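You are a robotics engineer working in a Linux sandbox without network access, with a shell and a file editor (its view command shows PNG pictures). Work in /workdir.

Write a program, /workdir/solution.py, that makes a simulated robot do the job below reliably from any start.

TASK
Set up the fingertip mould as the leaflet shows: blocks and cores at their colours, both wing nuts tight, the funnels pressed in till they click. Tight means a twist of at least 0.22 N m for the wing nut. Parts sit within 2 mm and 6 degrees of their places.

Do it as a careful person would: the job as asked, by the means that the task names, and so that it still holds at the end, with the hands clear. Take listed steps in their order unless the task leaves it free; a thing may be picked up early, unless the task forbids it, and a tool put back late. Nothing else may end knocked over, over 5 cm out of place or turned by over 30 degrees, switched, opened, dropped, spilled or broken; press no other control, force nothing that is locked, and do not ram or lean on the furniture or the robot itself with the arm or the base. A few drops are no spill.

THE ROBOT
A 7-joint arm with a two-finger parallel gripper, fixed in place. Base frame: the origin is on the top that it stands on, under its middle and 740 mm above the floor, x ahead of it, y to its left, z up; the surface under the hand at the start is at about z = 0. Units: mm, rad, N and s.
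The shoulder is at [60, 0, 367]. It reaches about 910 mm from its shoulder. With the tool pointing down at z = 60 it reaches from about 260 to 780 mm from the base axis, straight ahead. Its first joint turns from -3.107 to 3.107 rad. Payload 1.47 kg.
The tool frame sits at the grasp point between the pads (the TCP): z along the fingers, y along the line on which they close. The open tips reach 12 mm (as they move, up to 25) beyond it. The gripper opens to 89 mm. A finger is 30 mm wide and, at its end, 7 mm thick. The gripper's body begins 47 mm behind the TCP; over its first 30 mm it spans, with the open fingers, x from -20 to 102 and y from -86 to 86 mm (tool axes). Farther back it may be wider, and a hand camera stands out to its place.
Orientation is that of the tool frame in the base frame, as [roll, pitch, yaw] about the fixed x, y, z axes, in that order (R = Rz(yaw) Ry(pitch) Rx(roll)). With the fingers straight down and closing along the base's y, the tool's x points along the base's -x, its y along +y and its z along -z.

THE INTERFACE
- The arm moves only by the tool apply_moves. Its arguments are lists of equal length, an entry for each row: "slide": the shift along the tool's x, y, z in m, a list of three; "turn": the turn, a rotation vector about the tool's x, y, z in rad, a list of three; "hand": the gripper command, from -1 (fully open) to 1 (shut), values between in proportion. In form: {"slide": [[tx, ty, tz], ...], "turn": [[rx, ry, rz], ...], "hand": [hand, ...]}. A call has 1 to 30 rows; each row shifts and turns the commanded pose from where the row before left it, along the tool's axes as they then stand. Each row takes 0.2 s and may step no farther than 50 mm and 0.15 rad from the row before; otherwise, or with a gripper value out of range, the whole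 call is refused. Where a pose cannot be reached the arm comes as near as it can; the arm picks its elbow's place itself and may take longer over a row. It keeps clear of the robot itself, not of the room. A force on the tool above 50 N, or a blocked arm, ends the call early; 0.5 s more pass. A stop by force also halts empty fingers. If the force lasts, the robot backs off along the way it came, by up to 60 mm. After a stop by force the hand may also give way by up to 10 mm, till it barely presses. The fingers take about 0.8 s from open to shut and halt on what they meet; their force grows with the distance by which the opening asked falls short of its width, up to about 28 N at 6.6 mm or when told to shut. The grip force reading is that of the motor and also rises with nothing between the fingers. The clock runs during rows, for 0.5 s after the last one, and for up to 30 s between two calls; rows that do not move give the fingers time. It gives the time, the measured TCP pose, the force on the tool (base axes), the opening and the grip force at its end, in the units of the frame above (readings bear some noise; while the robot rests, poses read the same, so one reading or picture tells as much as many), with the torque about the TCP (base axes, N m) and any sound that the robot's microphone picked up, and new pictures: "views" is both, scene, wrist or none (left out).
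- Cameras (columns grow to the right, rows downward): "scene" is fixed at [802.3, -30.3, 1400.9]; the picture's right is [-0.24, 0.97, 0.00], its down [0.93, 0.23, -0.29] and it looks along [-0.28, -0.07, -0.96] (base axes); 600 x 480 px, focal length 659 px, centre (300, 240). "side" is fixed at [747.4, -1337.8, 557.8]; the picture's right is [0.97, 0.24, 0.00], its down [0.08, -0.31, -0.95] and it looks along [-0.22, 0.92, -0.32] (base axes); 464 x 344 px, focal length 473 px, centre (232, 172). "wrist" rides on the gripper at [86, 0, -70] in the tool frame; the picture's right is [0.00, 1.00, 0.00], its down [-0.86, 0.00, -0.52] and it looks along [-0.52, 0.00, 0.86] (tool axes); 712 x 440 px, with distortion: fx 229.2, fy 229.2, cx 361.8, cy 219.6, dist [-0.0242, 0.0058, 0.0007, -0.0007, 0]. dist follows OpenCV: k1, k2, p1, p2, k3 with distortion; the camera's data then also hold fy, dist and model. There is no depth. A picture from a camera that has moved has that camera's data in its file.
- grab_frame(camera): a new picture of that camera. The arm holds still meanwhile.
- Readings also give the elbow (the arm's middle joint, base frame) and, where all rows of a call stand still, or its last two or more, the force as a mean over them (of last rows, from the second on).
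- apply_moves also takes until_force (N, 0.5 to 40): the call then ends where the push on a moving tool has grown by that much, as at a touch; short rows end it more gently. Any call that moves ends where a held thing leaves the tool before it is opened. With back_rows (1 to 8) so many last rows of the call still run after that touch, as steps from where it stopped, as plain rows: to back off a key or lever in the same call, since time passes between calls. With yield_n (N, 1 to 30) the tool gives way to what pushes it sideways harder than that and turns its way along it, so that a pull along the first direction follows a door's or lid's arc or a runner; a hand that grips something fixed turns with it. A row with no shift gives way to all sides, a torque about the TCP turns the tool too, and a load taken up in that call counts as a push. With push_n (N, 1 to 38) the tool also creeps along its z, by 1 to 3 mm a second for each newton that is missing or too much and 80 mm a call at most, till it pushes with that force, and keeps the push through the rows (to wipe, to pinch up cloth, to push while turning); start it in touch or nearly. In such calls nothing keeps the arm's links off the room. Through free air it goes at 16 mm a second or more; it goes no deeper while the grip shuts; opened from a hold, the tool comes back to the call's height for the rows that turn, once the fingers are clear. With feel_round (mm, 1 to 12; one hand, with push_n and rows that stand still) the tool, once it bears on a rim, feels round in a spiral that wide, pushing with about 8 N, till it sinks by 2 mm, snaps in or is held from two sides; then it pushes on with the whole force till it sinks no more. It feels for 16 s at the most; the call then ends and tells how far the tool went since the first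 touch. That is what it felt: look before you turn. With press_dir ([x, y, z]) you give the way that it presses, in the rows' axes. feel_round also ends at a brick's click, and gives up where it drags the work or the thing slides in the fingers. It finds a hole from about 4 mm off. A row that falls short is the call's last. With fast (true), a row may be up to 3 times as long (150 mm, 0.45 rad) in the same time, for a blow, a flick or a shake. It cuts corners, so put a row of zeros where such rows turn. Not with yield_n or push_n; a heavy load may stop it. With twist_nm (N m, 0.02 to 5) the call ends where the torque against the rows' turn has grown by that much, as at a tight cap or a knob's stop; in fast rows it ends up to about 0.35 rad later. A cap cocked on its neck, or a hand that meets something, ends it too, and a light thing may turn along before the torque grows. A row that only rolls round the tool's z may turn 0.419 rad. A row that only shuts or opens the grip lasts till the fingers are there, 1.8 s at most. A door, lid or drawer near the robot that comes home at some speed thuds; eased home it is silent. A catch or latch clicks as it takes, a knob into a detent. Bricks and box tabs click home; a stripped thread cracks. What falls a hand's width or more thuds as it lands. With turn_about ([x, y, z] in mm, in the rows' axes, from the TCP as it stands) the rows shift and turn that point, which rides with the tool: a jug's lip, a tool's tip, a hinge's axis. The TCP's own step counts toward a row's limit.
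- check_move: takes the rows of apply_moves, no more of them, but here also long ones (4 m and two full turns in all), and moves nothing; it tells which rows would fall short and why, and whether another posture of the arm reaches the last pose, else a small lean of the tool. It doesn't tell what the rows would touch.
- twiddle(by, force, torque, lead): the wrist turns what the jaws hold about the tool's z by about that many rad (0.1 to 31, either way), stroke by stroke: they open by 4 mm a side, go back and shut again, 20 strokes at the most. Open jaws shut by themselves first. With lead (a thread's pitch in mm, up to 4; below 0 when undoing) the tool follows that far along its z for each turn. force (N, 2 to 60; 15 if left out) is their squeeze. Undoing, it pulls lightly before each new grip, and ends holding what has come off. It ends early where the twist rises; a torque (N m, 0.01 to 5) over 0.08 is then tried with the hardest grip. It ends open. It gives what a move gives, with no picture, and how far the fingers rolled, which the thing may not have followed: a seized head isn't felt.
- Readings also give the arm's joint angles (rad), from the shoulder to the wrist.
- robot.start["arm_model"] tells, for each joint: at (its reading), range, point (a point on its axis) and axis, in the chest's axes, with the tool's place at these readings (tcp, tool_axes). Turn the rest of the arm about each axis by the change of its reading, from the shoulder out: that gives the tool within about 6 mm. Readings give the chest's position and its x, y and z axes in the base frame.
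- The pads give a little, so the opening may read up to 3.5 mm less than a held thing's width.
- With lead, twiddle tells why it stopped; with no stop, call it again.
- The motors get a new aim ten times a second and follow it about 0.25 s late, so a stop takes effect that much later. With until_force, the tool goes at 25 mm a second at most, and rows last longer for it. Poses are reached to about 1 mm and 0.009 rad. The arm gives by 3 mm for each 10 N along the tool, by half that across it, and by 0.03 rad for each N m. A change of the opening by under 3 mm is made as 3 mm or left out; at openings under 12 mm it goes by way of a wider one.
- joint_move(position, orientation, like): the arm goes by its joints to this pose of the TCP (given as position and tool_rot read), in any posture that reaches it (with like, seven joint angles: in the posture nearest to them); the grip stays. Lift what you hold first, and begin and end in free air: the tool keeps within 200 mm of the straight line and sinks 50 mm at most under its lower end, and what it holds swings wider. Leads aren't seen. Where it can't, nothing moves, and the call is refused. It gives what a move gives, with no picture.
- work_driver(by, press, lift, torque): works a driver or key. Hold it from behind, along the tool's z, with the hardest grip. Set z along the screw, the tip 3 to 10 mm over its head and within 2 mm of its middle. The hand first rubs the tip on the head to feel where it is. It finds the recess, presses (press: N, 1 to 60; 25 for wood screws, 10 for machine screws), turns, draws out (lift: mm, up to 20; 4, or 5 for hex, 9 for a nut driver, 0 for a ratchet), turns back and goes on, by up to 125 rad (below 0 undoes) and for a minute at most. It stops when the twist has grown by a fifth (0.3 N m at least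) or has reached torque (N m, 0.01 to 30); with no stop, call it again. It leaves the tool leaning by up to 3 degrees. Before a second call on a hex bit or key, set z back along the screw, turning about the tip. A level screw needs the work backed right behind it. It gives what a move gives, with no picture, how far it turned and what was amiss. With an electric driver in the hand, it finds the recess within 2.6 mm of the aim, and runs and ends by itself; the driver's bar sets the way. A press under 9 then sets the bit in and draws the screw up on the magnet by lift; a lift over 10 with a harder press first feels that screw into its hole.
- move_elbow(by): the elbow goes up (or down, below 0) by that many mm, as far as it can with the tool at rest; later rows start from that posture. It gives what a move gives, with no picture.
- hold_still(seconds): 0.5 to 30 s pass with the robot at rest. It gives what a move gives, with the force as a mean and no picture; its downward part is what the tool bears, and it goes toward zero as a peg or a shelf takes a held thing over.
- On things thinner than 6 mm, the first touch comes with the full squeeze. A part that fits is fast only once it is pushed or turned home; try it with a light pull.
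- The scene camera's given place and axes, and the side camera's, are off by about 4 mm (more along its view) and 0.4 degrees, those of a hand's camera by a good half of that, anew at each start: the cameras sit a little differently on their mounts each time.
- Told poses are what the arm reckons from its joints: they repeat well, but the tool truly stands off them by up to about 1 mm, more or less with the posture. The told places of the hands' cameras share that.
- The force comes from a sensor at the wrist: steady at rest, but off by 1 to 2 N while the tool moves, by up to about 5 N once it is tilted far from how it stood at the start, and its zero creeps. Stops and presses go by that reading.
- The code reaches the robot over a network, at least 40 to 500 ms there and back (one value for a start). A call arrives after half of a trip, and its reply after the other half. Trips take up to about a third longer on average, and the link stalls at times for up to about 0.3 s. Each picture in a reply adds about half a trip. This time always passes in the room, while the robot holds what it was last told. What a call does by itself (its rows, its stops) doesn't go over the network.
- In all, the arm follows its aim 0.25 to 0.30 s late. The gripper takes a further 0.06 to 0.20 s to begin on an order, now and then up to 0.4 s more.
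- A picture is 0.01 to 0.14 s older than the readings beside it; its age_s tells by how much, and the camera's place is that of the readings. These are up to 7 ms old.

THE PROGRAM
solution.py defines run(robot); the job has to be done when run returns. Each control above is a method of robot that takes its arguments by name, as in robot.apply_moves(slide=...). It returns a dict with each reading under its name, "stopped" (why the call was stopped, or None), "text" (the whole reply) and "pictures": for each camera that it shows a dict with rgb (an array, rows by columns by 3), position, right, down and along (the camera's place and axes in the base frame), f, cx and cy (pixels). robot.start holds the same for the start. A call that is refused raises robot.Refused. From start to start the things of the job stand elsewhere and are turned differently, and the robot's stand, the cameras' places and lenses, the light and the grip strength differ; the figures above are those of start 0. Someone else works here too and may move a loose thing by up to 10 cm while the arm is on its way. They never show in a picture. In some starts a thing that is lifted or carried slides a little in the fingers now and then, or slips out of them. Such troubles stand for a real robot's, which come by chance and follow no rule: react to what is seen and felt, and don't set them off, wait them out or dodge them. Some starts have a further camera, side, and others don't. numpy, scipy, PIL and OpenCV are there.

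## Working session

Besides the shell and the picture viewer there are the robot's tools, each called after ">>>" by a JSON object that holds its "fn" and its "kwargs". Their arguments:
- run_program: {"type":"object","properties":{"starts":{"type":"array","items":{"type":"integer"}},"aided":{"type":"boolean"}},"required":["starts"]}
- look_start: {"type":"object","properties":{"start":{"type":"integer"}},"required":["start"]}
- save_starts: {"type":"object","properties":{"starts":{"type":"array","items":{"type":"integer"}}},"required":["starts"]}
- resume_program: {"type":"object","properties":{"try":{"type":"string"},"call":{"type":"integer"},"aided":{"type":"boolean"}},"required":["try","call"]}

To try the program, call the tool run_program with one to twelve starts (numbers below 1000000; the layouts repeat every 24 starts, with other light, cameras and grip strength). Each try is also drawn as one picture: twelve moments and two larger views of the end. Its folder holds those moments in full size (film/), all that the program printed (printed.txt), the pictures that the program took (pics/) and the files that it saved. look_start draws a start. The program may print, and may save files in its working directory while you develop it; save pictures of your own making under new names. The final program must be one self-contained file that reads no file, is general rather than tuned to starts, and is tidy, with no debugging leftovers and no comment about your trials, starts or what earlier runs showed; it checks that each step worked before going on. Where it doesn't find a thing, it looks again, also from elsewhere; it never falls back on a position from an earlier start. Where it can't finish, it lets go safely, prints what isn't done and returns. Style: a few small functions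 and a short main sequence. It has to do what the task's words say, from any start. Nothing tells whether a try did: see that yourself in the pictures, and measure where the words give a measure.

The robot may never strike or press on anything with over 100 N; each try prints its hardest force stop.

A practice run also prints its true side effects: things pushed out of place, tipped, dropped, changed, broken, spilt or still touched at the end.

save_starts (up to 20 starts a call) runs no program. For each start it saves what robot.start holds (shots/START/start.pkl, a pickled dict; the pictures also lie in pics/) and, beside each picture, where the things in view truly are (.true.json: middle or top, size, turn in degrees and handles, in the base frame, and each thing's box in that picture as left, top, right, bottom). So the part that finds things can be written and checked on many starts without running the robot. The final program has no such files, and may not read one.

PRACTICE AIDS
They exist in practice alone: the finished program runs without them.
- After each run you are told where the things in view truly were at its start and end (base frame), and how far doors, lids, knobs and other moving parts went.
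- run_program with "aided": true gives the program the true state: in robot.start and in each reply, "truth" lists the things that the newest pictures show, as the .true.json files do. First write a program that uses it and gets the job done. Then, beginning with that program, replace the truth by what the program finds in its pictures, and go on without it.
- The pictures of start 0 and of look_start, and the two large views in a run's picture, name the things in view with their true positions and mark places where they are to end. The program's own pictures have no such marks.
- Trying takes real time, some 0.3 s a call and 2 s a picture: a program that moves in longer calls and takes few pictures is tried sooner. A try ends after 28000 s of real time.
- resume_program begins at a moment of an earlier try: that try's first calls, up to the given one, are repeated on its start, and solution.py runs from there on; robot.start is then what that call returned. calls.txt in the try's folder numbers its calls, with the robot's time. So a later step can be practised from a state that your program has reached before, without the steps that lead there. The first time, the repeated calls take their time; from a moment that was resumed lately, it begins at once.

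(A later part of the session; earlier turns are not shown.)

```bash
cd /workdir; cat > dev/lib0.py <<'E'
import numpy as np, pickle, time
from scipy.spatial.transform import Rotation as Rot
CAM_P=np.array([86.,0,-70.])
def rotm(r): return Rot.from_euler('xyz',r).as_matrix()
def down(yaw):
    "tool pointing down, tool x along heading yaw"
    c,s=np.cos(yaw),np.sin(yaw)
    x=np.array([c,s,0]); z=np.array([0,0,-1.]); return np.column_stack([x,np.cross(z,x),z])
class Arm:
    def __init__(s,robot):
        s.r=robot; s.last=robot.start; s.hand=-1
    @property
    def p(s): return np.array(s.last['position'],float)
    @property
    def R(s): return rotm(s.last['tool_rot'])
    def rows(s,way,step=45,ang=0.14):
        p,R=s.p,s.R; sl=[];tu=[]
        for q,Q in way:
            q=np.asarray(q,float)
            rv=Rot.from_matrix(R.T@Q).as_rotvec()
            n=max(1,int(np.ceil(max(np.linalg.norm(q-p)/step,np.linalg.norm(rv)/ang))))
            d=(q-p)/n
            for i in range(n):
                sl.append((R.T@d/1000).tolist()); tu.append((rv/n).tolist()); R=R@Rot.from_rotvec(rv/n).as_matrix()
            p=q
        return sl,tu
    def go(s,q,Q=None,step=45,ang=0.14,**kw):
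        if Q is None: Q=s.R
        sl,tu=s.rows([(q,Q)],step,ang)
        for i in range(0,len(sl),30):
            s.last=s.r.apply_moves(slide=sl[i:i+30],turn=tu[i:i+30],hand=[s.hand]*len(sl[i:i+30]),**kw)
            if s.last['stopped']: print('stopped',s.last['stopped']); break
        return s.last
    def grip(s,h,**kw):
        s.hand=h
        s.last=s.r.apply_moves(slide=[[0,0,0]],turn=[[0,0,0]],hand=[h],**kw); return s.last
def look_pose(target,heading,elev,dist):
    "tool pose so that the camera looks at target from dist, looking along heading (rad), elev below the horizon"
    a=np.array([np.cos(heading)*np.cos(elev),np.sin(heading)*np.cos(elev),-np.sin(elev)])
    right=np.array([np.sin(heading),-np.cos(heading),0])
    dn=np.cross(a,right)
    C=np.column_stack([right,dn,a])
    Ct=np.array([[0,1,0],[-0.8556,0,-0.5176],[-0.5176,0,0.8556]]).T
    print(np.linalg.det(C),np.linalg.det(Ct))
    R=C@Ct.T
    return np.asarray(target)-a*dist-R@CAM_P,R
E
python3 - <<'E'
import numpy as np
right=np.array([0,1,0]);down=np.array([-.86,0,-.52]);al=np.array([-.52,0,.86])
print(np.cross(right,down),al)
E
grep -h leaflet -r shots/0/pics/*.true.json | head -c 300; python3 - <<'E'
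import json,glob
for s in range(24):
    T={}
    for f in glob.glob(f'/workdir/shots/{s}/pics/*.true.json'):
        for t in json.load(open(f))['things']:
            T[(t['name'],tuple(t['centre']))]=t
    print(s,[(k,T[k]['yaw']) for k in T if k[0][:4] in('leaf','core','keep')], set(k[0] for k in T)-{'leaflet','core plate','keeper bar','cavity block','finger core','wing nut','pouring funnel'})
E
```

```text
[-0.52  0.    0.86] [-0.52  0.    0.86]
0 [(('core plate', (456.0, 145.0, 16.0)), -45.0), (('keeper bar', (739.0, -138.0, 17.0)), -45.0)] set()
1 [(('core plate', (170.0, -477.0, 16.0)), 90.0), (('keeper bar', (175.0, -80.0, 17.0)), 90.0)] set()
2 [(('core plate', (456.0, 74.0, 16.0)), -45.0), (('keeper bar', (739.0, -209.0, 17.0)), -45.0)] set()
3 [(('core plate', (421.0, 110.0, 16.0)), -45.0), (('keeper bar', (704.0, -173.0, 17.0)), -45.0)] set()
4 [(('core plate', (534.0, -428.0, 16.0)), 135.0), (('keeper bar', (251.0, -145.0, 17.0)), 135.0), (('leaflet', (267.0, -380.0, 133.0)), 133.0), (('leaflet', (77.0, -602.0, 133.0)), -45.0)] set()
5 [(('core plate', (425.0, -120.0, 16.0)), -90.0), (('keeper bar', (425.0, -520.0, 17.0)), -90.0), (('leaflet', (578.0, -291.0, 133.0)), -92.0)] set()
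6 [(('core plate', (421.0, 39.0, 16.0)), -45.0), (('keeper bar', (704.0, -244.0, 17.0)), -45.0), (('leaflet', (694.0, -6.0, 133.0)), -45.0)] set()
7 [(('core plate', (425.0, -170.0, 16.0)), -90.0), (('keeper bar', (425.0, -570.0, 17.0)), -90.0)] set()
8 [(('core plate', (425.0, 280.0, 16.0)), -90.0), (('keeper bar', (425.0, -120.0, 17.0)), -90.0)] set()
9 [(('core plate', (425.0, 280.0, 16.0)), -90.0), (('keeper bar', (425.0, -120.0, 17.0)), -90.0), (('leaflet', (575.0, 110.0, 133.0)), -93.0)] set()
10 [(('core plate', (532.0, -365.0, 16.0)), 136.0), (('keeper bar', (251.0, -74.0, 17.0)), 135.0), (('leaflet', (271.0, -313.0, 133.0)), 134.0), (('leaflet', (77.0, -531.0, 133.0)), -45.0)] set()
11 [(('core plate', (715.0, 109.0, 16.0)), -138.0), (('keeper bar', (428.0, -173.0, 17.0)), -135.0)] set()
12 [(('core plate', (425.0, 280.0, 16.0)), -90.0), (('keeper bar', (425.0, -120.0, 17.0)), -90.0), (('leaflet', (578.0, 109.0, 133.0)), -88.0)] set()
13 [(('core plate', (534.0, -286.0, 16.0)), 135.0), (('keeper bar', (251.0, -3.0, 17.0)), 135.0), (('leaflet', (291.0, -248.0, 133.0)), 133.0)] set()
14 [(('core plate', (456.0, 145.0, 16.0)), -45.0), (('keeper bar', (739.0, -138.0, 17.0)), -45.0), (('leaflet', (704.0, 100.0, 133.0)), -44.0)] set()
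15 [(('core plate', (375.0, -170.0, 16.0)), -90.0), (('keeper bar', (375.0, -570.0, 17.0)), -90.0), (('leaflet', (524.0, -366.0, 133.0)), -92.0)] set()
16 [(('core plate', (456.0, 145.0, 16.0)), -45.0), (('keeper bar', (739.0, -138.0, 17.0)), -45.0)] set()
17 [(('core plate', (461.0, 143.0, 16.0)), -43.0), (('keeper bar', (739.0, -138.0, 17.0)), -45.0)] set()
18 [(('core plate', (534.0, -286.0, 16.0)), 135.0), (('keeper bar', (251.0, -3.0, 17.0)), 135.0), (('leaflet', (314.0, -290.0, 133.0)), 135.0), (('leaflet', (77.0, -461.0, 133.0)), -45.0)] set()
19 [(('core plate', (421.0, 180.0, 16.0)), -45.0), (('keeper bar', (704.0, -103.0, 17.0)), -45.0)] set()
20 [(('core plate', (425.0, 280.0, 16.0)), -90.0), (('keeper bar', (425.0, -120.0, 17.0)), -90.0), (('leaflet', (576.0, 81.0, 133.0)), -91.0)] set()
21 [(('core plate', (534.0, -286.0, 16.0)), 135.0), (('keeper bar', (251.0, -3.0, 17.0)), 135.0), (('leaflet', (322.0, -288.0, 133.0)), 136.0)] set()
22 [(('core plate', (640.0, 39.0, 16.0)), -135.0), (('keeper bar', (357.0, -244.0, 17.0)), -135.0), (('leaflet', (593.0, -219.0, 133.0)), -136.0)] set()
23 [(('core plate', (456.0, 145.0, 16.0)), -45.0), (('keeper bar', (739.0, -138.0, 17.0)), -45.0), (('leaflet', (732.0, 79.0, 133.0)), -47.0)] set()
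```

```bash
cd /workdir; sed -i '/print(np.linalg.det/d' dev/lib0.py; cp dev/lib0.py solution.py; cat >> solution.py <<'E'

def run(robot):
    a=Arm(robot)
    def shot(t,h,e,d):
        p,R=look_pose(t,np.radians(h),np.radians(e),d)
        print('pose',p.round(),t)
        a.go(p,R); print(a.last['text'])
        a.last=robot.grab_frame(camera='wrist') if False else a.last
        r=robot.grab_frame(camera='wrist'); print(list(r))
    # leaflet face
    shot([560,-291,135],0,30,270)
    for y in (-170,-290,-410):
        shot([565,y,160],0,35,190)
    for y in (-400,-200):
        shot([515,y,70],0,45,190)
    a.go(a.p+[0,0,80])
    shot([325,-320,20],0,60,210)
    shot([330,-320,20],0,85,210)
E
```

```text
(no output)
```

>>> {"fn": "run_program", "kwargs": {"starts": [5], "aided": true}}

```text
start 5: the program ran to its end; ended at 17 s after 17 calls; force stops 0; side effects: none; picture: runs/004_start5/film.png
truly, at the start (base frame, mm): cavity block middle [221.0, -56.0, 18.0], turned -91.0 degrees; finger core middle [202.0, -144.0, 21.0], turned -41.0 degrees; cavity block middle [230.0, 15.0, 18.0], turned -101.0 degrees; finger core middle [321.0, 125.0, 21.0], turned -133.0 degrees; cavity block middle [123.0, -190.0, 18.0], turned 32.0 degrees; finger core middle [330.0, -35.0, 25.0], turned -90.0 degrees; core plate middle [425.0, -120.0, 16.0], turned -90.0 degrees; keeper bar middle [425.0, -520.0, 17.0], turned -90.0 degrees; wing nut middle [160.0, -394.0, 9.0], turned -138.0 degrees; wing nut middle [257.0, -548.0, 9.0], turned 167.0 degrees; pouring funnel middle [280.0, -495.0, 11.0], turned 174.0 degrees; pouring funnel middle [282.0, -625.0, 11.0], turned -113.0 degrees; pouring funnel middle [183.0, -756.0, 11.0], turned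 -144.0 degrees; leaflet middle [578.0, -291.0, 133.0], turned -92.0 degrees
truly, at the end (base frame, mm): cavity block middle [221.0, -56.0, 18.0], turned -91.0 degrees; finger core middle [202.0, -144.0, 21.0], turned -41.0 degrees; cavity block middle [230.0, 15.0, 18.0], turned -101.0 degrees; finger core middle [321.0, 125.0, 21.0], turned -133.0 degrees; cavity block middle [123.0, -190.0, 18.0], turned 32.0 degrees; finger core middle [330.0, -35.0, 25.0], turned -90.0 degrees; core plate middle [425.0, -120.0, 16.0], turned -90.0 degrees; keeper bar middle [425.0, -520.0, 17.0], turned -90.0 degrees; wing nut middle [160.0, -394.0, 9.0], turned -138.0 degrees; wing nut middle [257.0, -548.0, 9.0], turned 167.0 degrees; pouring funnel middle [280.0, -495.0, 11.0], turned 174.0 degrees; pouring funnel middle [282.0, -625.0, 11.0], turned -113.0 degrees; pouring funnel middle [183.0, -756.0, 11.0], turned -144.0 degrees; leaflet middle [578.0, -291.0, 133.0], turned -92.0 degrees
 as far as the arm can: row 1 (row 1: joint 7 at its end (1 is at the shoulder); short by 9.0 mm and 0.0 rad)
joints allow a turn about the tool's z of: [0.0, -6.109]
chest position: [0.1, 0.1, 367.0]
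chest axes: [[1.0, -0.0001, 0.0], [0.0001, 1.0, 0.0], [0.0, 0.0, 1.0]]
['stopped', 'text', 'taken', 'truth', 'pictures']
pose [ 428. -400.  104.] [515, -400, 70]
clock: 9.7
position: [471.9, -323.1, 176.1]
tool_rot: [3.072, -1.5, 0.068]
force: [-1.0, 0.2, 0.3]
wrist_torque: [0.0, 0.03, -0.02]
grip_width: 88.9
grasp_force: 0.1
joint angles: [-2.258, 1.398, 1.229, 2.29, 1.55, 0.3, 3.068]
elbow: [-86.9, -256.9, 400.1]
out of reach, approached as far as the arm can: row 1 (row 1: joint 7 at its end (1 is at the shoulder); short by 36.0 mm and 0.052 rad)
joints allow a turn about the tool's z of: [0.0, -6.283]
chest position: [0.1, 0.1, 367.0]
chest axes: [[1.0, 0.0, 0.0], [0.0, 1.0, 0.0], [0.0, 0.0, 1.0]]
['stopped', 'text', 'taken', 'truth', 'pictures']
pose [ 428. -200.  104.] [515, -200, 70]
clock: 11.2
position: [433.9, -201.7, 107.5]
tool_rot: [3.091, -1.333, 0.061]
force: [11.4, -5.4, 3.3]
wrist_torque: [-0.19, 0.05, 0.83]
grip_width: 88.9
grasp_force: 0.1
joint angles: [-2.257, 1.337, 1.033, 2.503, 2.037, 0.356, 2.452]
elbow: [-90.0, -253.9, 409.1]
joints allow a turn about the tool's z of: [2.094, -6.109]
chest position: [0.1, 0.1, 367.0]
chest axes: [[1.0, 0.0, 0.0], [0.0, 1.0, 0.0], [0.0, 0.0, 1.0]]
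['stopped', 'text', 'taken', 'truth', 'pictures']
pose [ 240. -320.   93.] [325, -320, 20]
clock: 15.7
position: [240.5, -320.3, 92.3]
tool_rot: [3.138, -1.07, 0.003]
force: [-1.0, -0.1, 0.2]
wrist_torque: [0.02, -0.04, 0.02]
grip_width: 88.9
grasp_force: 0.2
joint angles: [-2.829, 1.742, 1.302, 2.192, 2.169, -0.682, 2.056]
elbow: [-197.0, -136.1, 303.0]
joints allow a turn about the tool's z of: [1.745, -1.222]
chest position: [0.1, 0.1, 367.0]
chest axes: [[1.0, 0.0, 0.0], [0.0, 1.0, 0.0], [0.0, 0.0, 1.0]]
['stopped', 'text', 'taken', 'truth', 'pictures']
pose [ 284. -320.  122.] [330, -320, 20]
clock: 17.2
position: [284.1, -318.4, 121.5]
tool_rot: [-3.14, -0.628, 0.0]
force: [-0.9, 0.1, 0.1]
wrist_torque: [-0.01, -0.1, 0.0]
grip_width: 88.9
grasp_force: 0.0
joint angles: [-2.382, 1.009, 1.337, 2.307, 2.196, -0.447, 2.67]
elbow: [-90.1, -212.0, 512.9]
joints allow a turn about the tool's z of: [1.222, -6.109]
chest position: [0.1, 0.1, 367.0]
chest axes: [[1.0, 0.0, 0.0], [0.0, 1.0, 0.0], [0.0, 0.0, 1.0]]
['stopped', 'text', 'taken', 'truth', 'pictures']
```

```bash
cd /workdir; ls runs/004_start5 runs/004_start5/pics; cat runs/004_start5/calls.txt | cut -c1-200 | head -20; sed -i 's/right=np.array(\[np.sin(heading),-np.cos(heading),0\])/right=-np.array([np.sin(heading),-np.cos(heading),0])/' dev/lib0.py; grep -n "right=" dev/lib0.py
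```

```text
runs/004_start5:
calls.txt
film
film.png
pics
printed.txt
solution.py

runs/004_start5/pics:
000_scene.json
000_scene.png
000_side.json
000_side.png
000_wrist.json
000_wrist.png
002_wrist.json
002_wrist.png
005_wrist.json
005_wrist.png
007_wrist.json
007_wrist.png
009_wrist.json
009_wrist.png
011_wrist.json
011_wrist.png
013_wrist.json
013_wrist.png
017_wrist.json
017_wrist.png
019_wrist.json
019_wrist.png
1 4.5 s apply_moves
2 4.5 s grab_frame
3 6.3 s apply_moves
4 6.4 s grab_frame
5 7.8 s apply_moves
6 7.8 s grab_frame
7 8.8 s apply_moves
8 8.9 s grab_frame
9 9.7 s apply_moves
10 9.8 s grab_frame
11 11.2 s apply_moves
12 11.3 s grab_frame
13 13.1 s apply_moves
14 15.7 s apply_moves
15 15.8 s grab_frame
16 17.2 s apply_moves
17 17.2 s grab_frame
40:    right=-np.array([np.sin(heading),-np.cos(heading),0])
```

View /workdir/runs/004_start5/film.png

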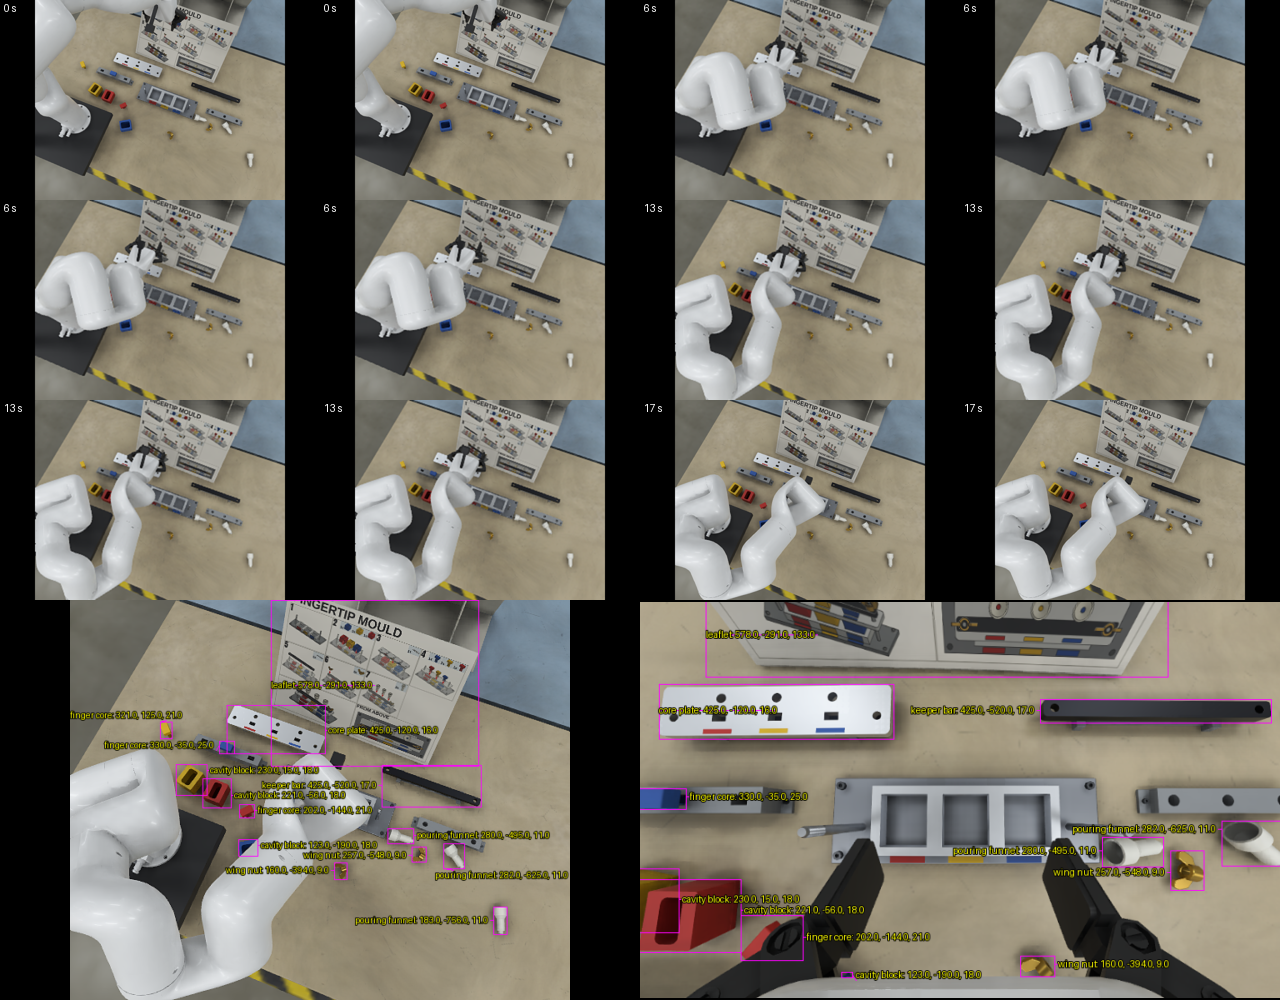

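```bash
cd /workdir; python3 - <<'E'
import cv2, numpy as np
d='runs/004_start5/pics/'
ims=[cv2.imread(d+f'{n}_wrist.png') for n in ('002','005','007','009')]
ims=[cv2.resize(i,None,fx=1.4,fy=1.4,interpolation=cv2.INTER_CUBIC) for i in ims]
cv2.imwrite('view/a.png',np.vstack([np.hstack(ims[:2]),np.hstack(ims[2:])]))
E
```

```text
(no output)
```

View /workdir/view/a.png

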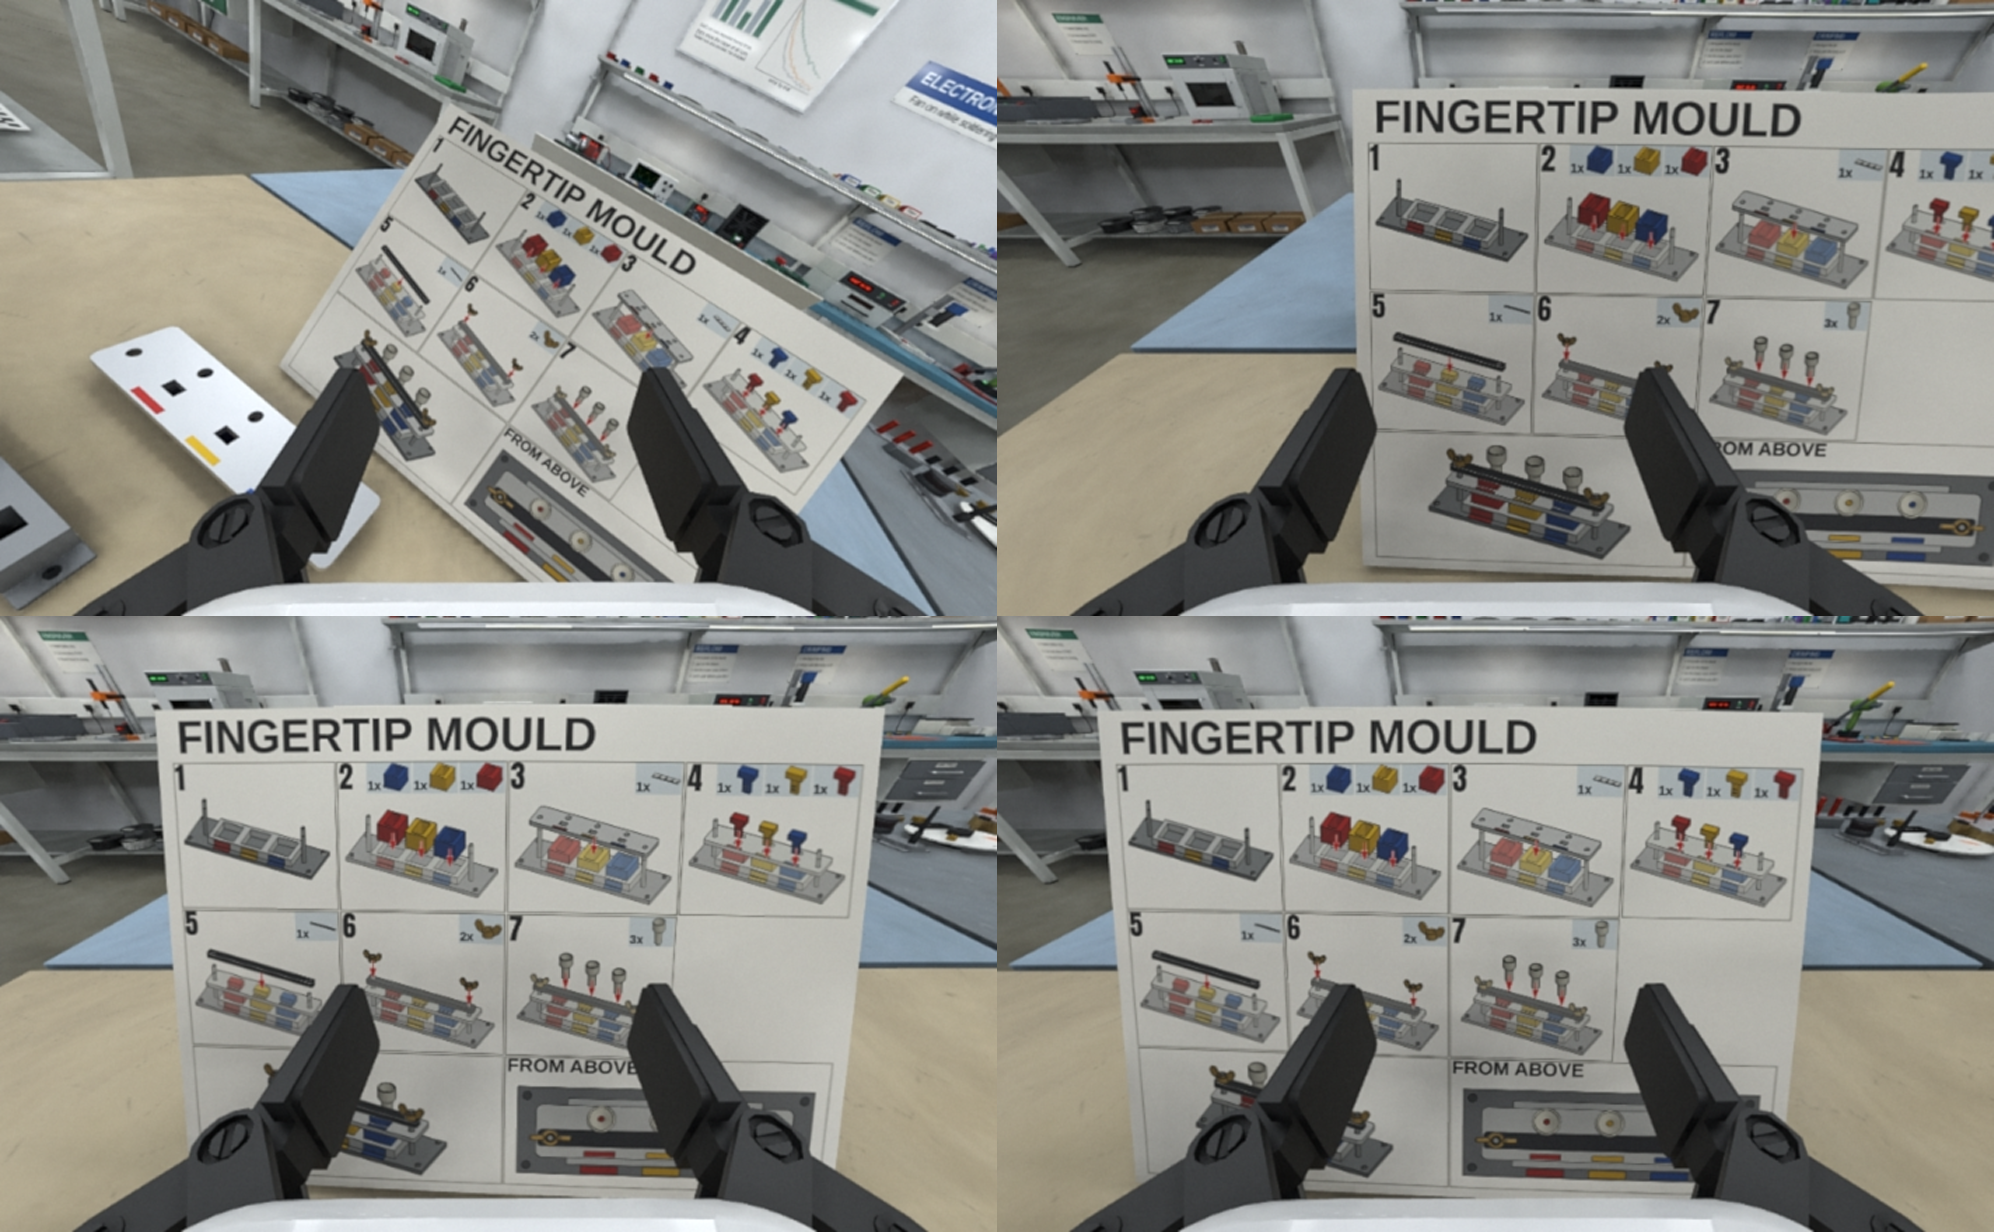

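```bash
cd /workdir; cp dev/lib0.py solution.py; cat >> solution.py <<'E'

def run(robot):
    a=Arm(robot); out=[]
    def shot(t,h,e,d,tag):
        p,R=look_pose(t,np.radians(h),np.radians(e),d)
        if np.linalg.norm(p[:2]-a.p[:2])>60 and min(p[2],a.p[2])<120:
            a.go([*a.p[:2],max(a.p[2],130)]); a.go([*p[:2],max(p[2],130)],R)
        a.go(p,R,views='wrist')
        err=np.linalg.norm(a.p-p)
        print(tag,p.round(),round(err,1),a.last['joint angles'],a.last['force'])
        out.append(dict(tag=tag,pic=a.last['pictures']['wrist'],p=a.p,R=a.R,truth=a.last.get('truth')))
    a.go([380,-280,330],down(np.pi))
    for y in (-260,-320,-380):
        shot([325,y,20],0,59,215,'base')
    shot([325,-320,20],0,35,200,'base')
    shot([325,-320,20],0,80,200,'base')
    for y in (-220,-420):
        shot([325,y,40],0,40,170,'stud')
    for y in (-70,-170):
        shot([425,y,20],0,59,160,'plate')
    shot([425,-120,15],0,35,170,'plate')
    shot([330,-35,20],0,59,170,'crack')
    shot([330,-35,20],0,35,170,'crack')
    for h in (0,47,-43):
        shot([321,125,21],h,35,150,'core')
    shot([321,125,21],0,70,150,'core')
    shot([225,-20,25],-60,70,170,'block')
    shot([225,-20,25],-90,59,170,'block')
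    a.go([330,-200,220],down(np.pi))
    for y in (-470,-570):
        shot([425,y,20],0,59,160,'bar')
    shot([425,-520,15],0,35,170,'bar')
    shot([330,-605,15],0,59,160,'frack')
    shot([330,-605,15],0,35,170,'frack')
    for h,e in ((0,59),(-48,59),(-48,40),(-138,59),(-138,40),(-90,40)):
        shot([160,-394,9],h,e,150,'nut')
    for h,e in ((-54,59),(-54,40),(-144,59)):
        shot([183,-756,11],h,e,150,'funnel')
    pickle.dump(out,open('shots.pkl','wb'))
E
```

```text
(no output)
```

>>> {"fn": "run_program", "kwargs": {"starts": [5], "aided": true}}

```text
start 5: the program ran to its end; ended at 100 s after 74 calls; force stops 0; side effects: none; picture: runs/005_start5/film.png
truly, at the start (base frame, mm): cavity block middle [221.0, -56.0, 18.0], turned -91.0 degrees; finger core middle [202.0, -144.0, 21.0], turned -41.0 degrees; cavity block middle [230.0, 15.0, 18.0], turned -101.0 degrees; finger core middle [321.0, 125.0, 21.0], turned -133.0 degrees; cavity block middle [123.0, -190.0, 18.0], turned 32.0 degrees; finger core middle [330.0, -35.0, 25.0], turned -90.0 degrees; core plate middle [425.0, -120.0, 16.0], turned -90.0 degrees; keeper bar middle [425.0, -520.0, 17.0], turned -90.0 degrees; wing nut middle [160.0, -394.0, 9.0], turned -138.0 degrees; wing nut middle [257.0, -548.0, 9.0], turned 167.0 degrees; pouring funnel middle [280.0, -495.0, 11.0], turned 174.0 degrees; pouring funnel middle [282.0, -625.0, 11.0], turned -113.0 degrees; pouring funnel middle [183.0, -756.0, 11.0], turned -144.0 degrees; leaflet middle [578.0, -291.0, 133.0], turned -92.0 degrees
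truly, at the end (base frame, mm): cavity block middle [221.0, -56.0, 18.0], turned -91.0 degrees; finger core middle [202.0, -144.0, 21.0], turned -41.0 degrees; cavity block middle [230.0, 15.0, 18.0], turned -101.0 degrees; finger core middle [321.0, 125.0, 21.0], turned -133.0 degrees; cavity block middle [123.0, -190.0, 18.0], turned 32.0 degrees; finger core middle [330.0, -35.0, 25.0], turned -90.0 degrees; core plate middle [425.0, -120.0, 16.0], turned -90.0 degrees; keeper bar middle [425.0, -520.0, 17.0], turned -90.0 degrees; wing nut middle [160.0, -394.0, 9.0], turned -138.0 degrees; wing nut middle [257.0, -548.0, 9.0], turned 167.0 degrees; pouring funnel middle [280.0, -495.0, 11.0], turned 174.0 degrees; pouring funnel middle [282.0, -625.0, 11.0], turned -113.0 degrees; pouring funnel middle [183.0, -756.0, 11.0], turned -144.0 degrees
0.253, 0.016, 2.585, -0.021, 0.305, 2.976] [-0.1, -0.1, 0.3]
plate [ 428. -170.   87.] 0.7 [-0.347, 0.314, -0.073, 2.478, 0.066, 0.353, 2.66] [0.1, 0.0, 0.1]
plate [ 393. -120.   83.] 1.0 [-0.45, 0.26, 0.173, 2.56, 2.384, 0.101, 0.48] [-0.5, -0.4, -0.2]
crack [328. -35.  95.] 1.2 [-1.089, -0.03, 0.995, 2.944, 0.117, 0.218, 2.932] [0.2, -0.3, 0.2]
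stopped stopped in row 1: the arm was blocked (arm near the robot's body); the commanded pose is now the measured one
crack [298. -35.  88.] 32.8 [-1.087, -0.031, 1.0, 2.95, 0.154, 0.202, 2.902] [0.2, -0.1, 0.1]
core [305. 125.  78.] 93.4 [-0.059, -0.293, 0.501, 3.128, 0.557, 0.093, 3.026] [0.0, 0.1, 0.3]
core [310. 113.  78.] 81.5 [0.019, -0.283, 0.436, 3.138, 0.593, 0.058, 2.96] [-0.3, 0.1, 0.0]
core [309. 136.  78.] 98.5 [0.002, -0.281, 0.461, 3.135, 0.592, 0.058, 2.99] [-0.3, -0.2, 0.6]
core [341. 125.  77.] 1.2 [-1.546, -0.518, 2.065, 2.597, 0.929, 0.709, 2.833] [0.6, -0.1, 0.2]
block [231. -31.  99.] 120.9 [-1.04, -0.632, 1.389, 2.815, 0.976, 0.948, 3.012] [0.9, -0.4, 0.1]
block [225. -18. 100.] 114.7 [-1.04, -0.632, 1.389, 2.815, 0.976, 0.948, 3.012] [0.7, -0.3, -0.1]
bar [ 428. -470.   87.] 0.6 [-1.412, 0.881, 0.611, 1.642, -0.642, 0.827, 2.621] [-0.1, -0.2, 0.1]
bar [ 428. -570.   87.] 2.1 [-1.321, 1.134, 0.571, 1.114, -0.606, 1.054, 2.419] [0.0, -0.1, 0.2]
bar [ 393. -520.   83.] 0.8 [-1.787, 0.997, 0.778, 1.765, -0.506, 0.483, 2.251] [-0.2, -0.3, 0.0]
frack [ 333. -605.   82.] 0.7 [-1.508, 1.084, 0.567, 1.243, -0.609, 0.981, 2.297] [0.1, 0.1, 0.2]
frack [ 298. -605.   83.] 1.2 [-1.911, 1.115, 0.808, 1.513, -0.471, 0.691, 2.014] [-0.3, 0.1, 0.2]
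nut [ 169. -394.   67.] 0.4 [-2.073, 0.52, 0.672, 2.402, -0.796, 0.45, 2.412] [-0.1, 0.2, 0.1]
nut [ 166. -400.   67.] 0.2 [-1.754, 0.436, 0.377, 2.416, -0.475, 0.358, 3.021] [0.2, -0.1, 0.2]
nut [ 153. -386.   67.] 0.4 [-1.876, 0.433, 0.33, 2.683, -0.428, -0.218, 2.815] [-0.2, 0.4, 0.0]
nut [ 154. -400.   67.] 0.8 [-1.812, 0.822, 0.695, 1.904, 2.346, -0.716, 1.775] [0.1, -0.3, -0.2]
nut [ 168. -387.   67.] 1.0 [-1.312, 0.672, 0.394, 2.14, 2.021, -0.632, 2.416] [0.6, 0.3, 0.1]
nut [ 160. -383.   67.] 0.6 [-1.445, 0.459, 0.386, 2.618, 0.99, -0.379, 2.581] [-0.1, 0.3, 0.3]
funnel [ 188. -763.   69.] 71.5 [-1.297, 1.386, -0.475, 0.442, 0.48, 1.332, 2.653] [0.2, -0.2, 0.1]
funnel [ 177. -747.   69.] 0.9 [-1.208, 1.274, -0.482, 0.949, 0.85, 0.801, 2.227] [-0.3, 0.7, 0.0]
funnel [ 176. -761.   69.] 7.9 [-1.152, 1.539, -1.047, 0.588, 1.19, 1.133, 3.07] [-0.3, 0.2, 0.0]
```

```bash
cd /workdir; cat > dev/vis.py <<'E'
import numpy as np, cv2, pickle
def camR(c): return np.array([c['right'],c['down'],c['along']],float)
def proj(c,P):
    P=np.asarray(P,float); q=(P-c['position'])@camR(c).T
    x,y=q[...,0]/q[...,2],q[...,1]/q[...,2]
    if 'dist' in c:
        k1,k2,p1,p2,k3=c['dist']; r2=x*x+y*y; d=1+k1*r2+k2*r2*r2+k3*r2**3
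        x,y=x*d+2*p1*x*y+p2*(r2+2*x*x), y*d+p1*(r2+2*y*y)+2*p2*x*y
    return np.stack([c['f']*x+c['cx'],c.get('fy',c['f'])*y+c['cy']],-1)
def plane(c,o,ex,ey,xr,yr,s,off=-0.5):
    "picture resampled on a plane; columns along ex, rows along -ey"
    xs=np.arange(xr[0],xr[1],1/s); ys=np.arange(yr[1],yr[0],-1/s)
    P=np.asarray(o,float)+xs[None,:,None]*np.asarray(ex,float)+ys[:,None,None]*np.asarray(ey,float)
    uv=(proj(c,P)+off).astype(np.float32)
    return cv2.remap(c['rgb'],uv[...,0],uv[...,1],cv2.INTER_CUBIC)
def grid(im,xr,yr,s,step=10,lines=False):
    im=im.copy()
    for x in range(int(np.ceil(xr[0]/step))*step,xr[1],step):
        X=int(round((x-xr[0])*s)); cv2.line(im,(X,0),(X,8),(255,0,255),1); cv2.putText(im,str(x),(X+2,20),0,0.35,(255,0,255),1)
        for y in range(int(np.ceil(yr[0]/step))*step,yr[1],step):
            Y=int(round((yr[1]-y)*s)); cv2.circle(im,(X,Y),1,(255,0,255),-1)
    for y in range(int(np.ceil(yr[0]/step))*step,yr[1],step):
        Y=int(round((yr[1]-y)*s)); cv2.putText(im,str(y),(2,Y-2),0,0.35,(255,0,255),1)
    return im
def save(name,ims,cols=1):
    if not isinstance(ims,list): ims=[ims]
    h=max(i.shape[0] for i in ims); w=max(i.shape[1] for i in ims)
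    ims=[np.pad(i if i.ndim==3 else np.dstack([i]*3),((0,h-i.shape[0]),(0,w-i.shape[1]),(0,0))) for i in ims]
    while len(ims)%cols: ims.append(np.zeros_like(ims[0]))
    cv2.imwrite('/workdir/view/'+name+'.png',np.vstack([np.hstack(ims[i:i+cols]) for i in range(0,len(ims),cols)])[...,::-1])
def crop(c,P,half,z):
    u,v=proj(c,P); im=cv2.getRectSubPix(c['rgb'],(2*half,2*half),(float(u),float(v)))
    return cv2.resize(im,None,fx=z,fy=z,interpolation=cv2.INTER_CUBIC)
E
cd dev; python3 - <<'E'
from vis import *
S=pickle.load(open('../runs/005_start5/shots.pkl','rb'))
print([(i,s['tag']) for i,s in enumerate(S)])
save('a',[S[i]['pic']['rgb'][::-1,::-1] for i in (1,3,5,7,9,10,19,21,22)],3)
E
```

```text
[(0, 'base'), (1, 'base'), (2, 'base'), (3, 'base'), (4, 'base'), (5, 'stud'), (6, 'stud'), (7, 'plate'), (8, 'plate'), (9, 'plate'), (10, 'crack'), (11, 'crack'), (12, 'core'), (13, 'core'), (14, 'core'), (15, 'core'), (16, 'block'), (17, 'block'), (18, 'bar'), (19, 'bar'), (20, 'bar'), (21, 'frack'), (22, 'frack'), (23, 'nut'), (24, 'nut'), (25, 'nut'), (26, 'nut'), (27, 'nut'), (28, 'nut'), (29, 'funnel'), (30, 'funnel'), (31, 'funnel')]
```

View /workdir/view/a.png

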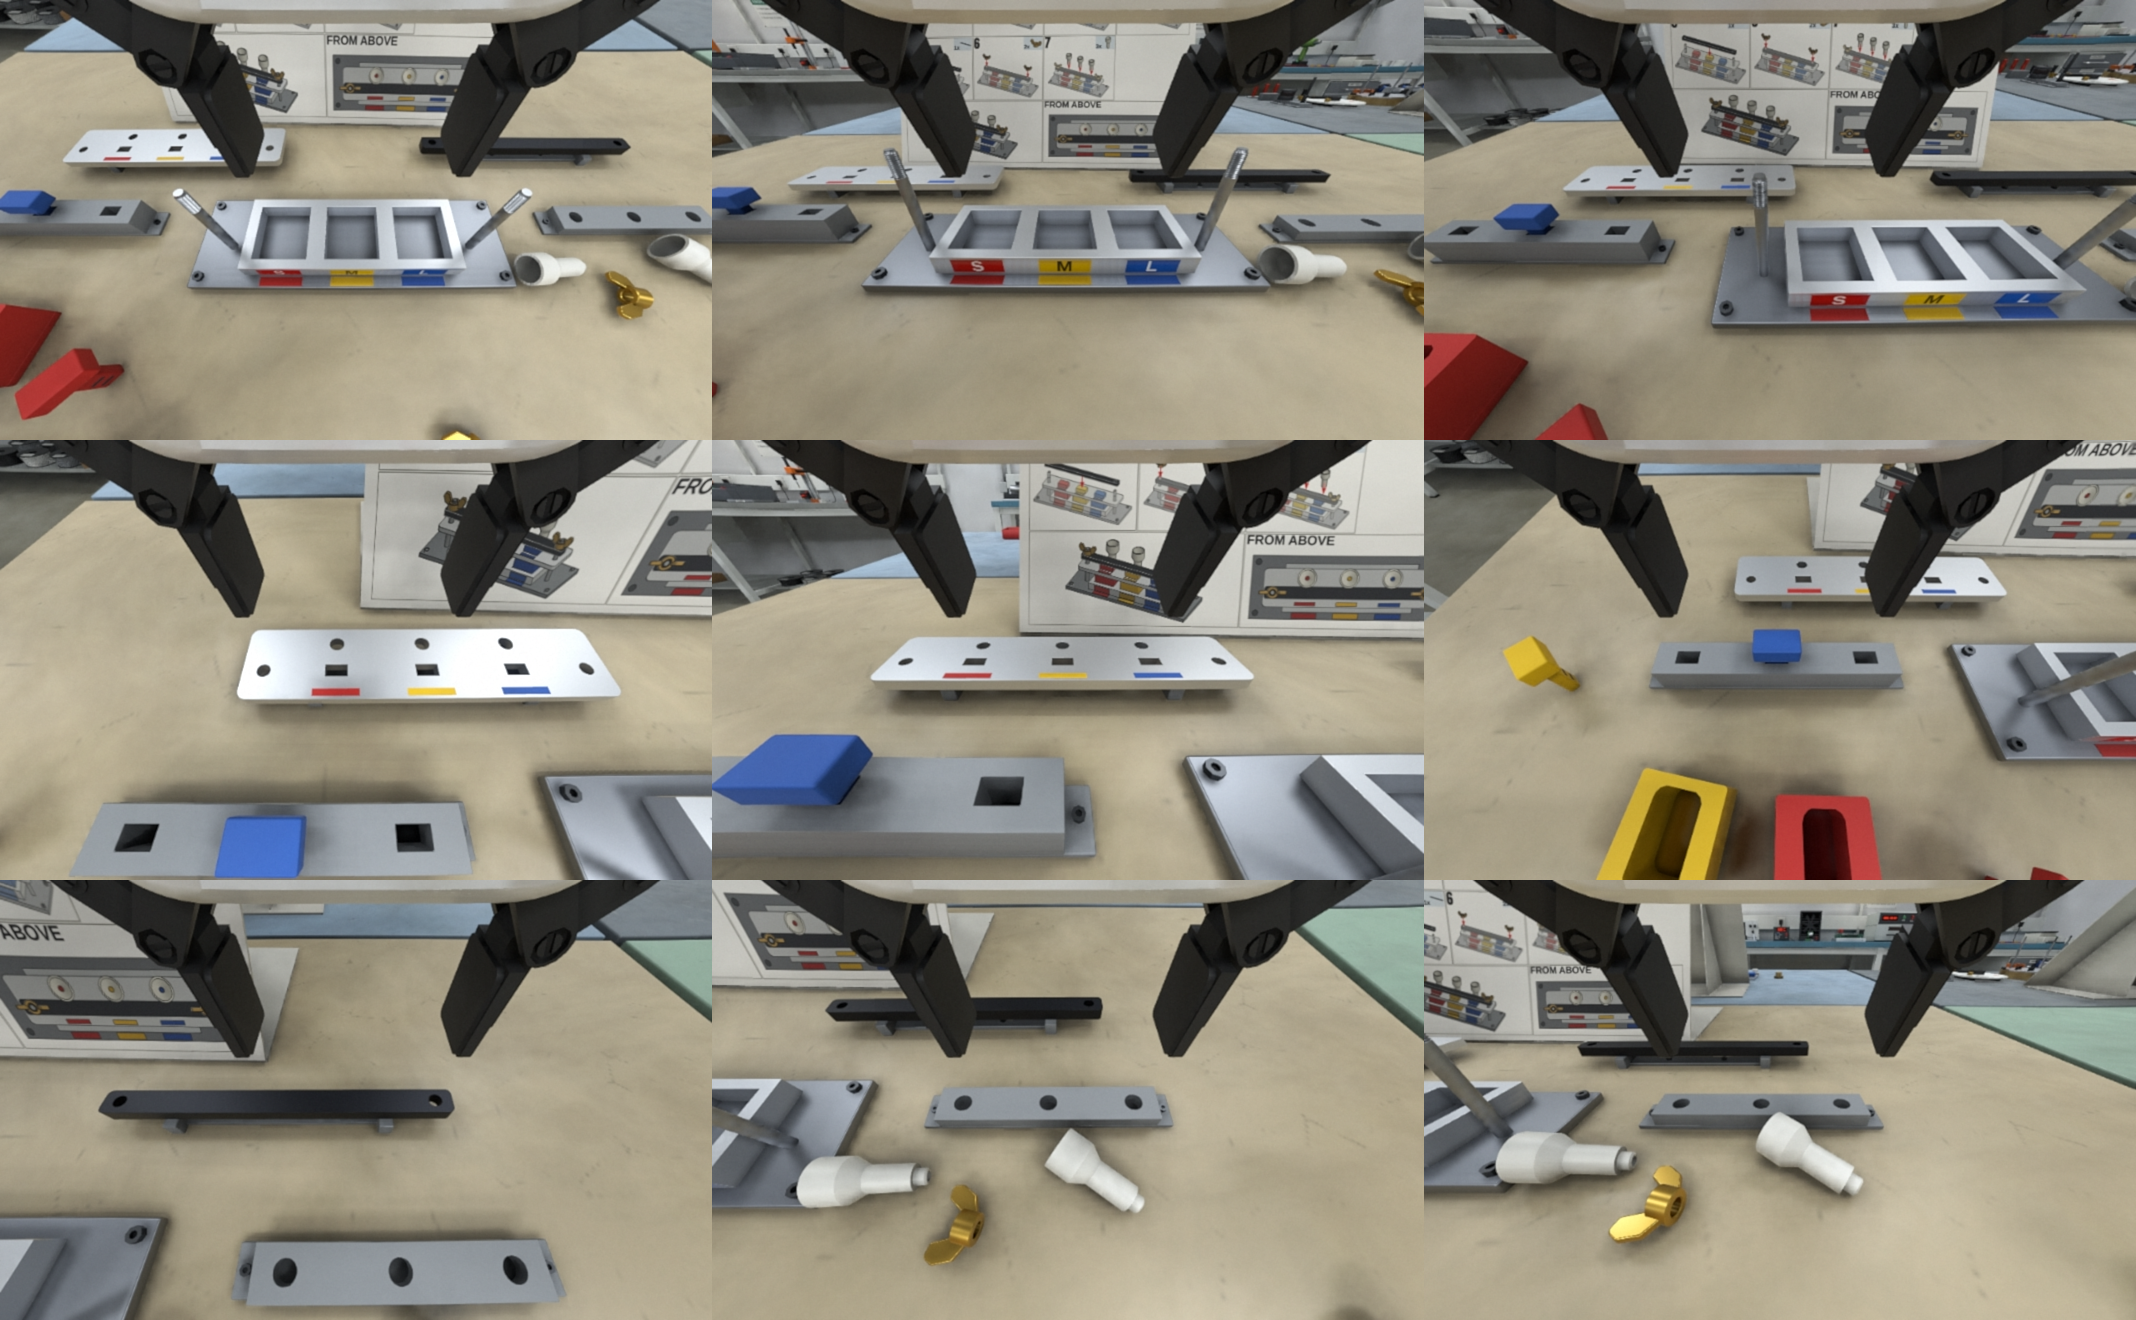

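```bash
cd /workdir/dev; python3 - <<'E'
from vis import *
S=pickle.load(open('../runs/005_start5/shots.pkl','rb'))
L=[(i,[160,-394,9]) for i in (23,24,25,26,27,28)]+[(22,[257,-548,9]),(21,[257,-548,9]),(30,[183,-756,11]),(31,[183,-756,11]),(22,[280,-495,11]),(1,[280,-495,11]),(12,[321,125,21]),(13,[321,125,21]),(14,[321,125,21]),(15,[321,125,21]),(1,[202,-144,21]),(9,[330,-35,30])]
save('a',[crop(S[i]['pic'],P,50 if k<8 else 75,3 if k<8 else 2)[::-1,::-1] for k,(i,P) in enumerate(L)],6)
E
```

```text
(no output)
```

View /workdir/view/a.png

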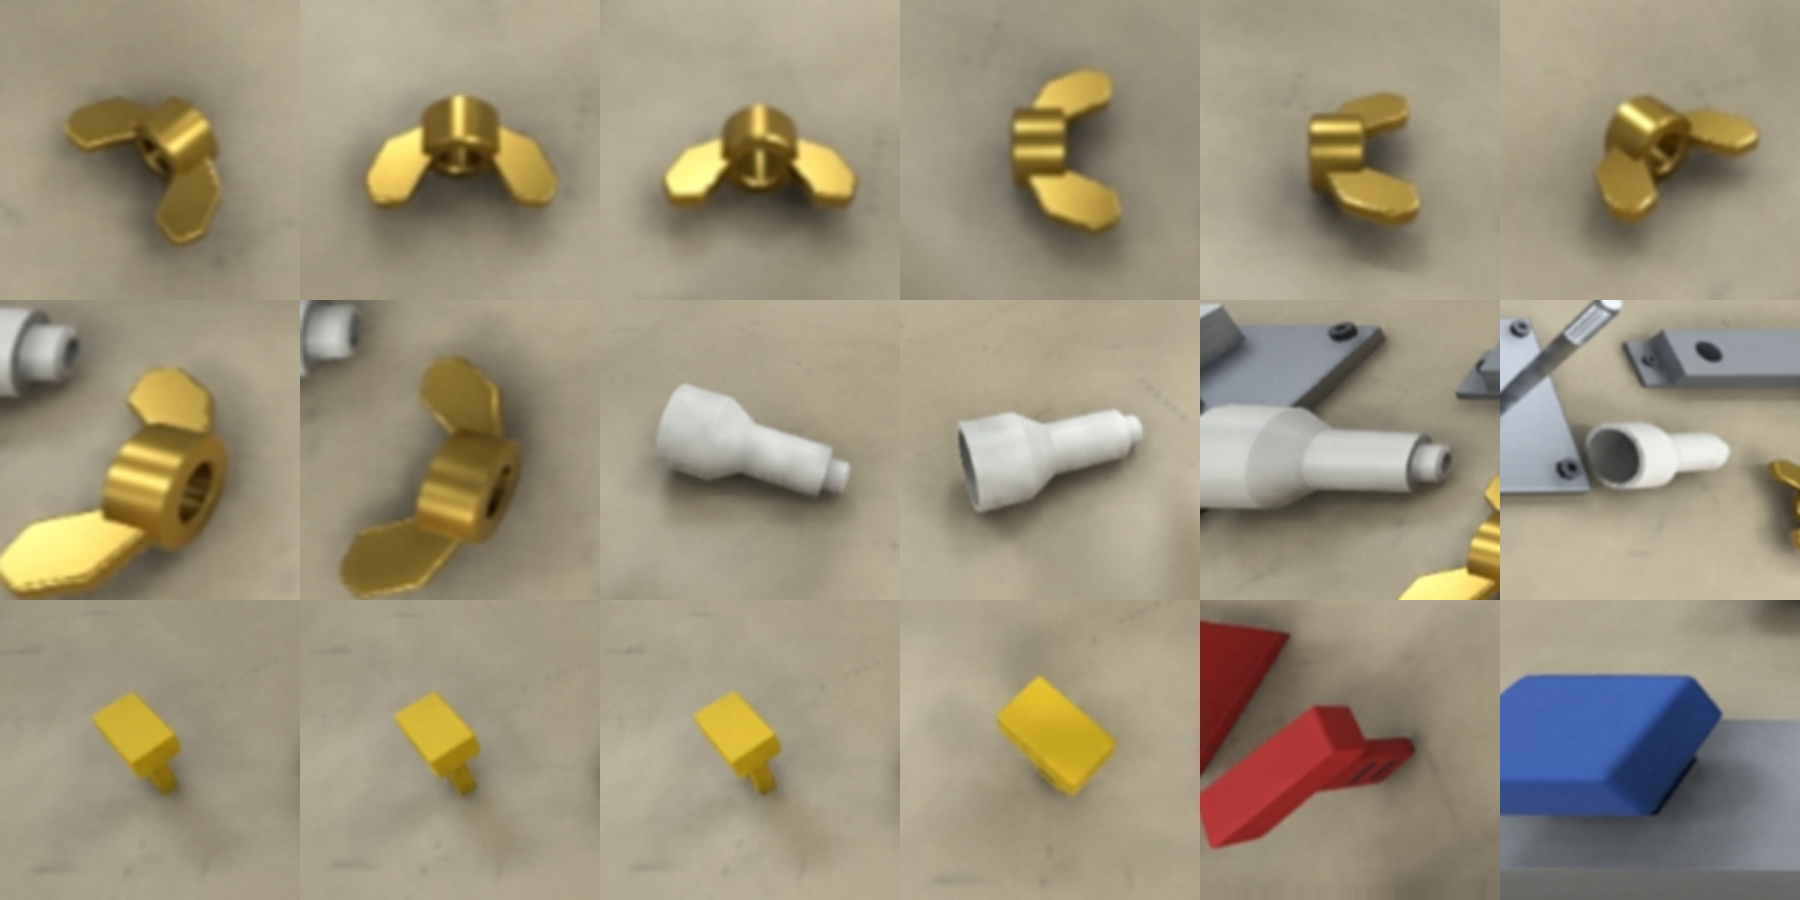

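```bash
cd /workdir/dev; python3 - <<'E'
from vis import *
S=pickle.load(open('../runs/005_start5/shots.pkl','rb'))
ex,ey=[0,-1,0],[1,0,0]
xr,yr=(-150,150),(-55,55)
ims=[]
for i,z in ((4,8),(4,22),(3,8),(3,22)):
    ims.append(grid(plane(S[i]['pic'],[330,-320,z],ex,ey,xr,yr,3.2),xr,yr,3.2))
for i in (7,8):
    ims.append(grid(plane(S[i]['pic'],[425,-120,20],ex,ey,xr,yr,3.2),xr,yr,3.2))
ims.append(grid(plane(S[19]['pic'],[425,-520,22],ex,ey,xr,yr,3.2),xr,yr,3.2))
ims.append(grid(plane(S[1]['pic'],[330,-320,50],ex,[0,0,1],xr,yr,3.2),xr,yr,3.2))
save('a',ims,2)
E
```

```text
(no output)
```

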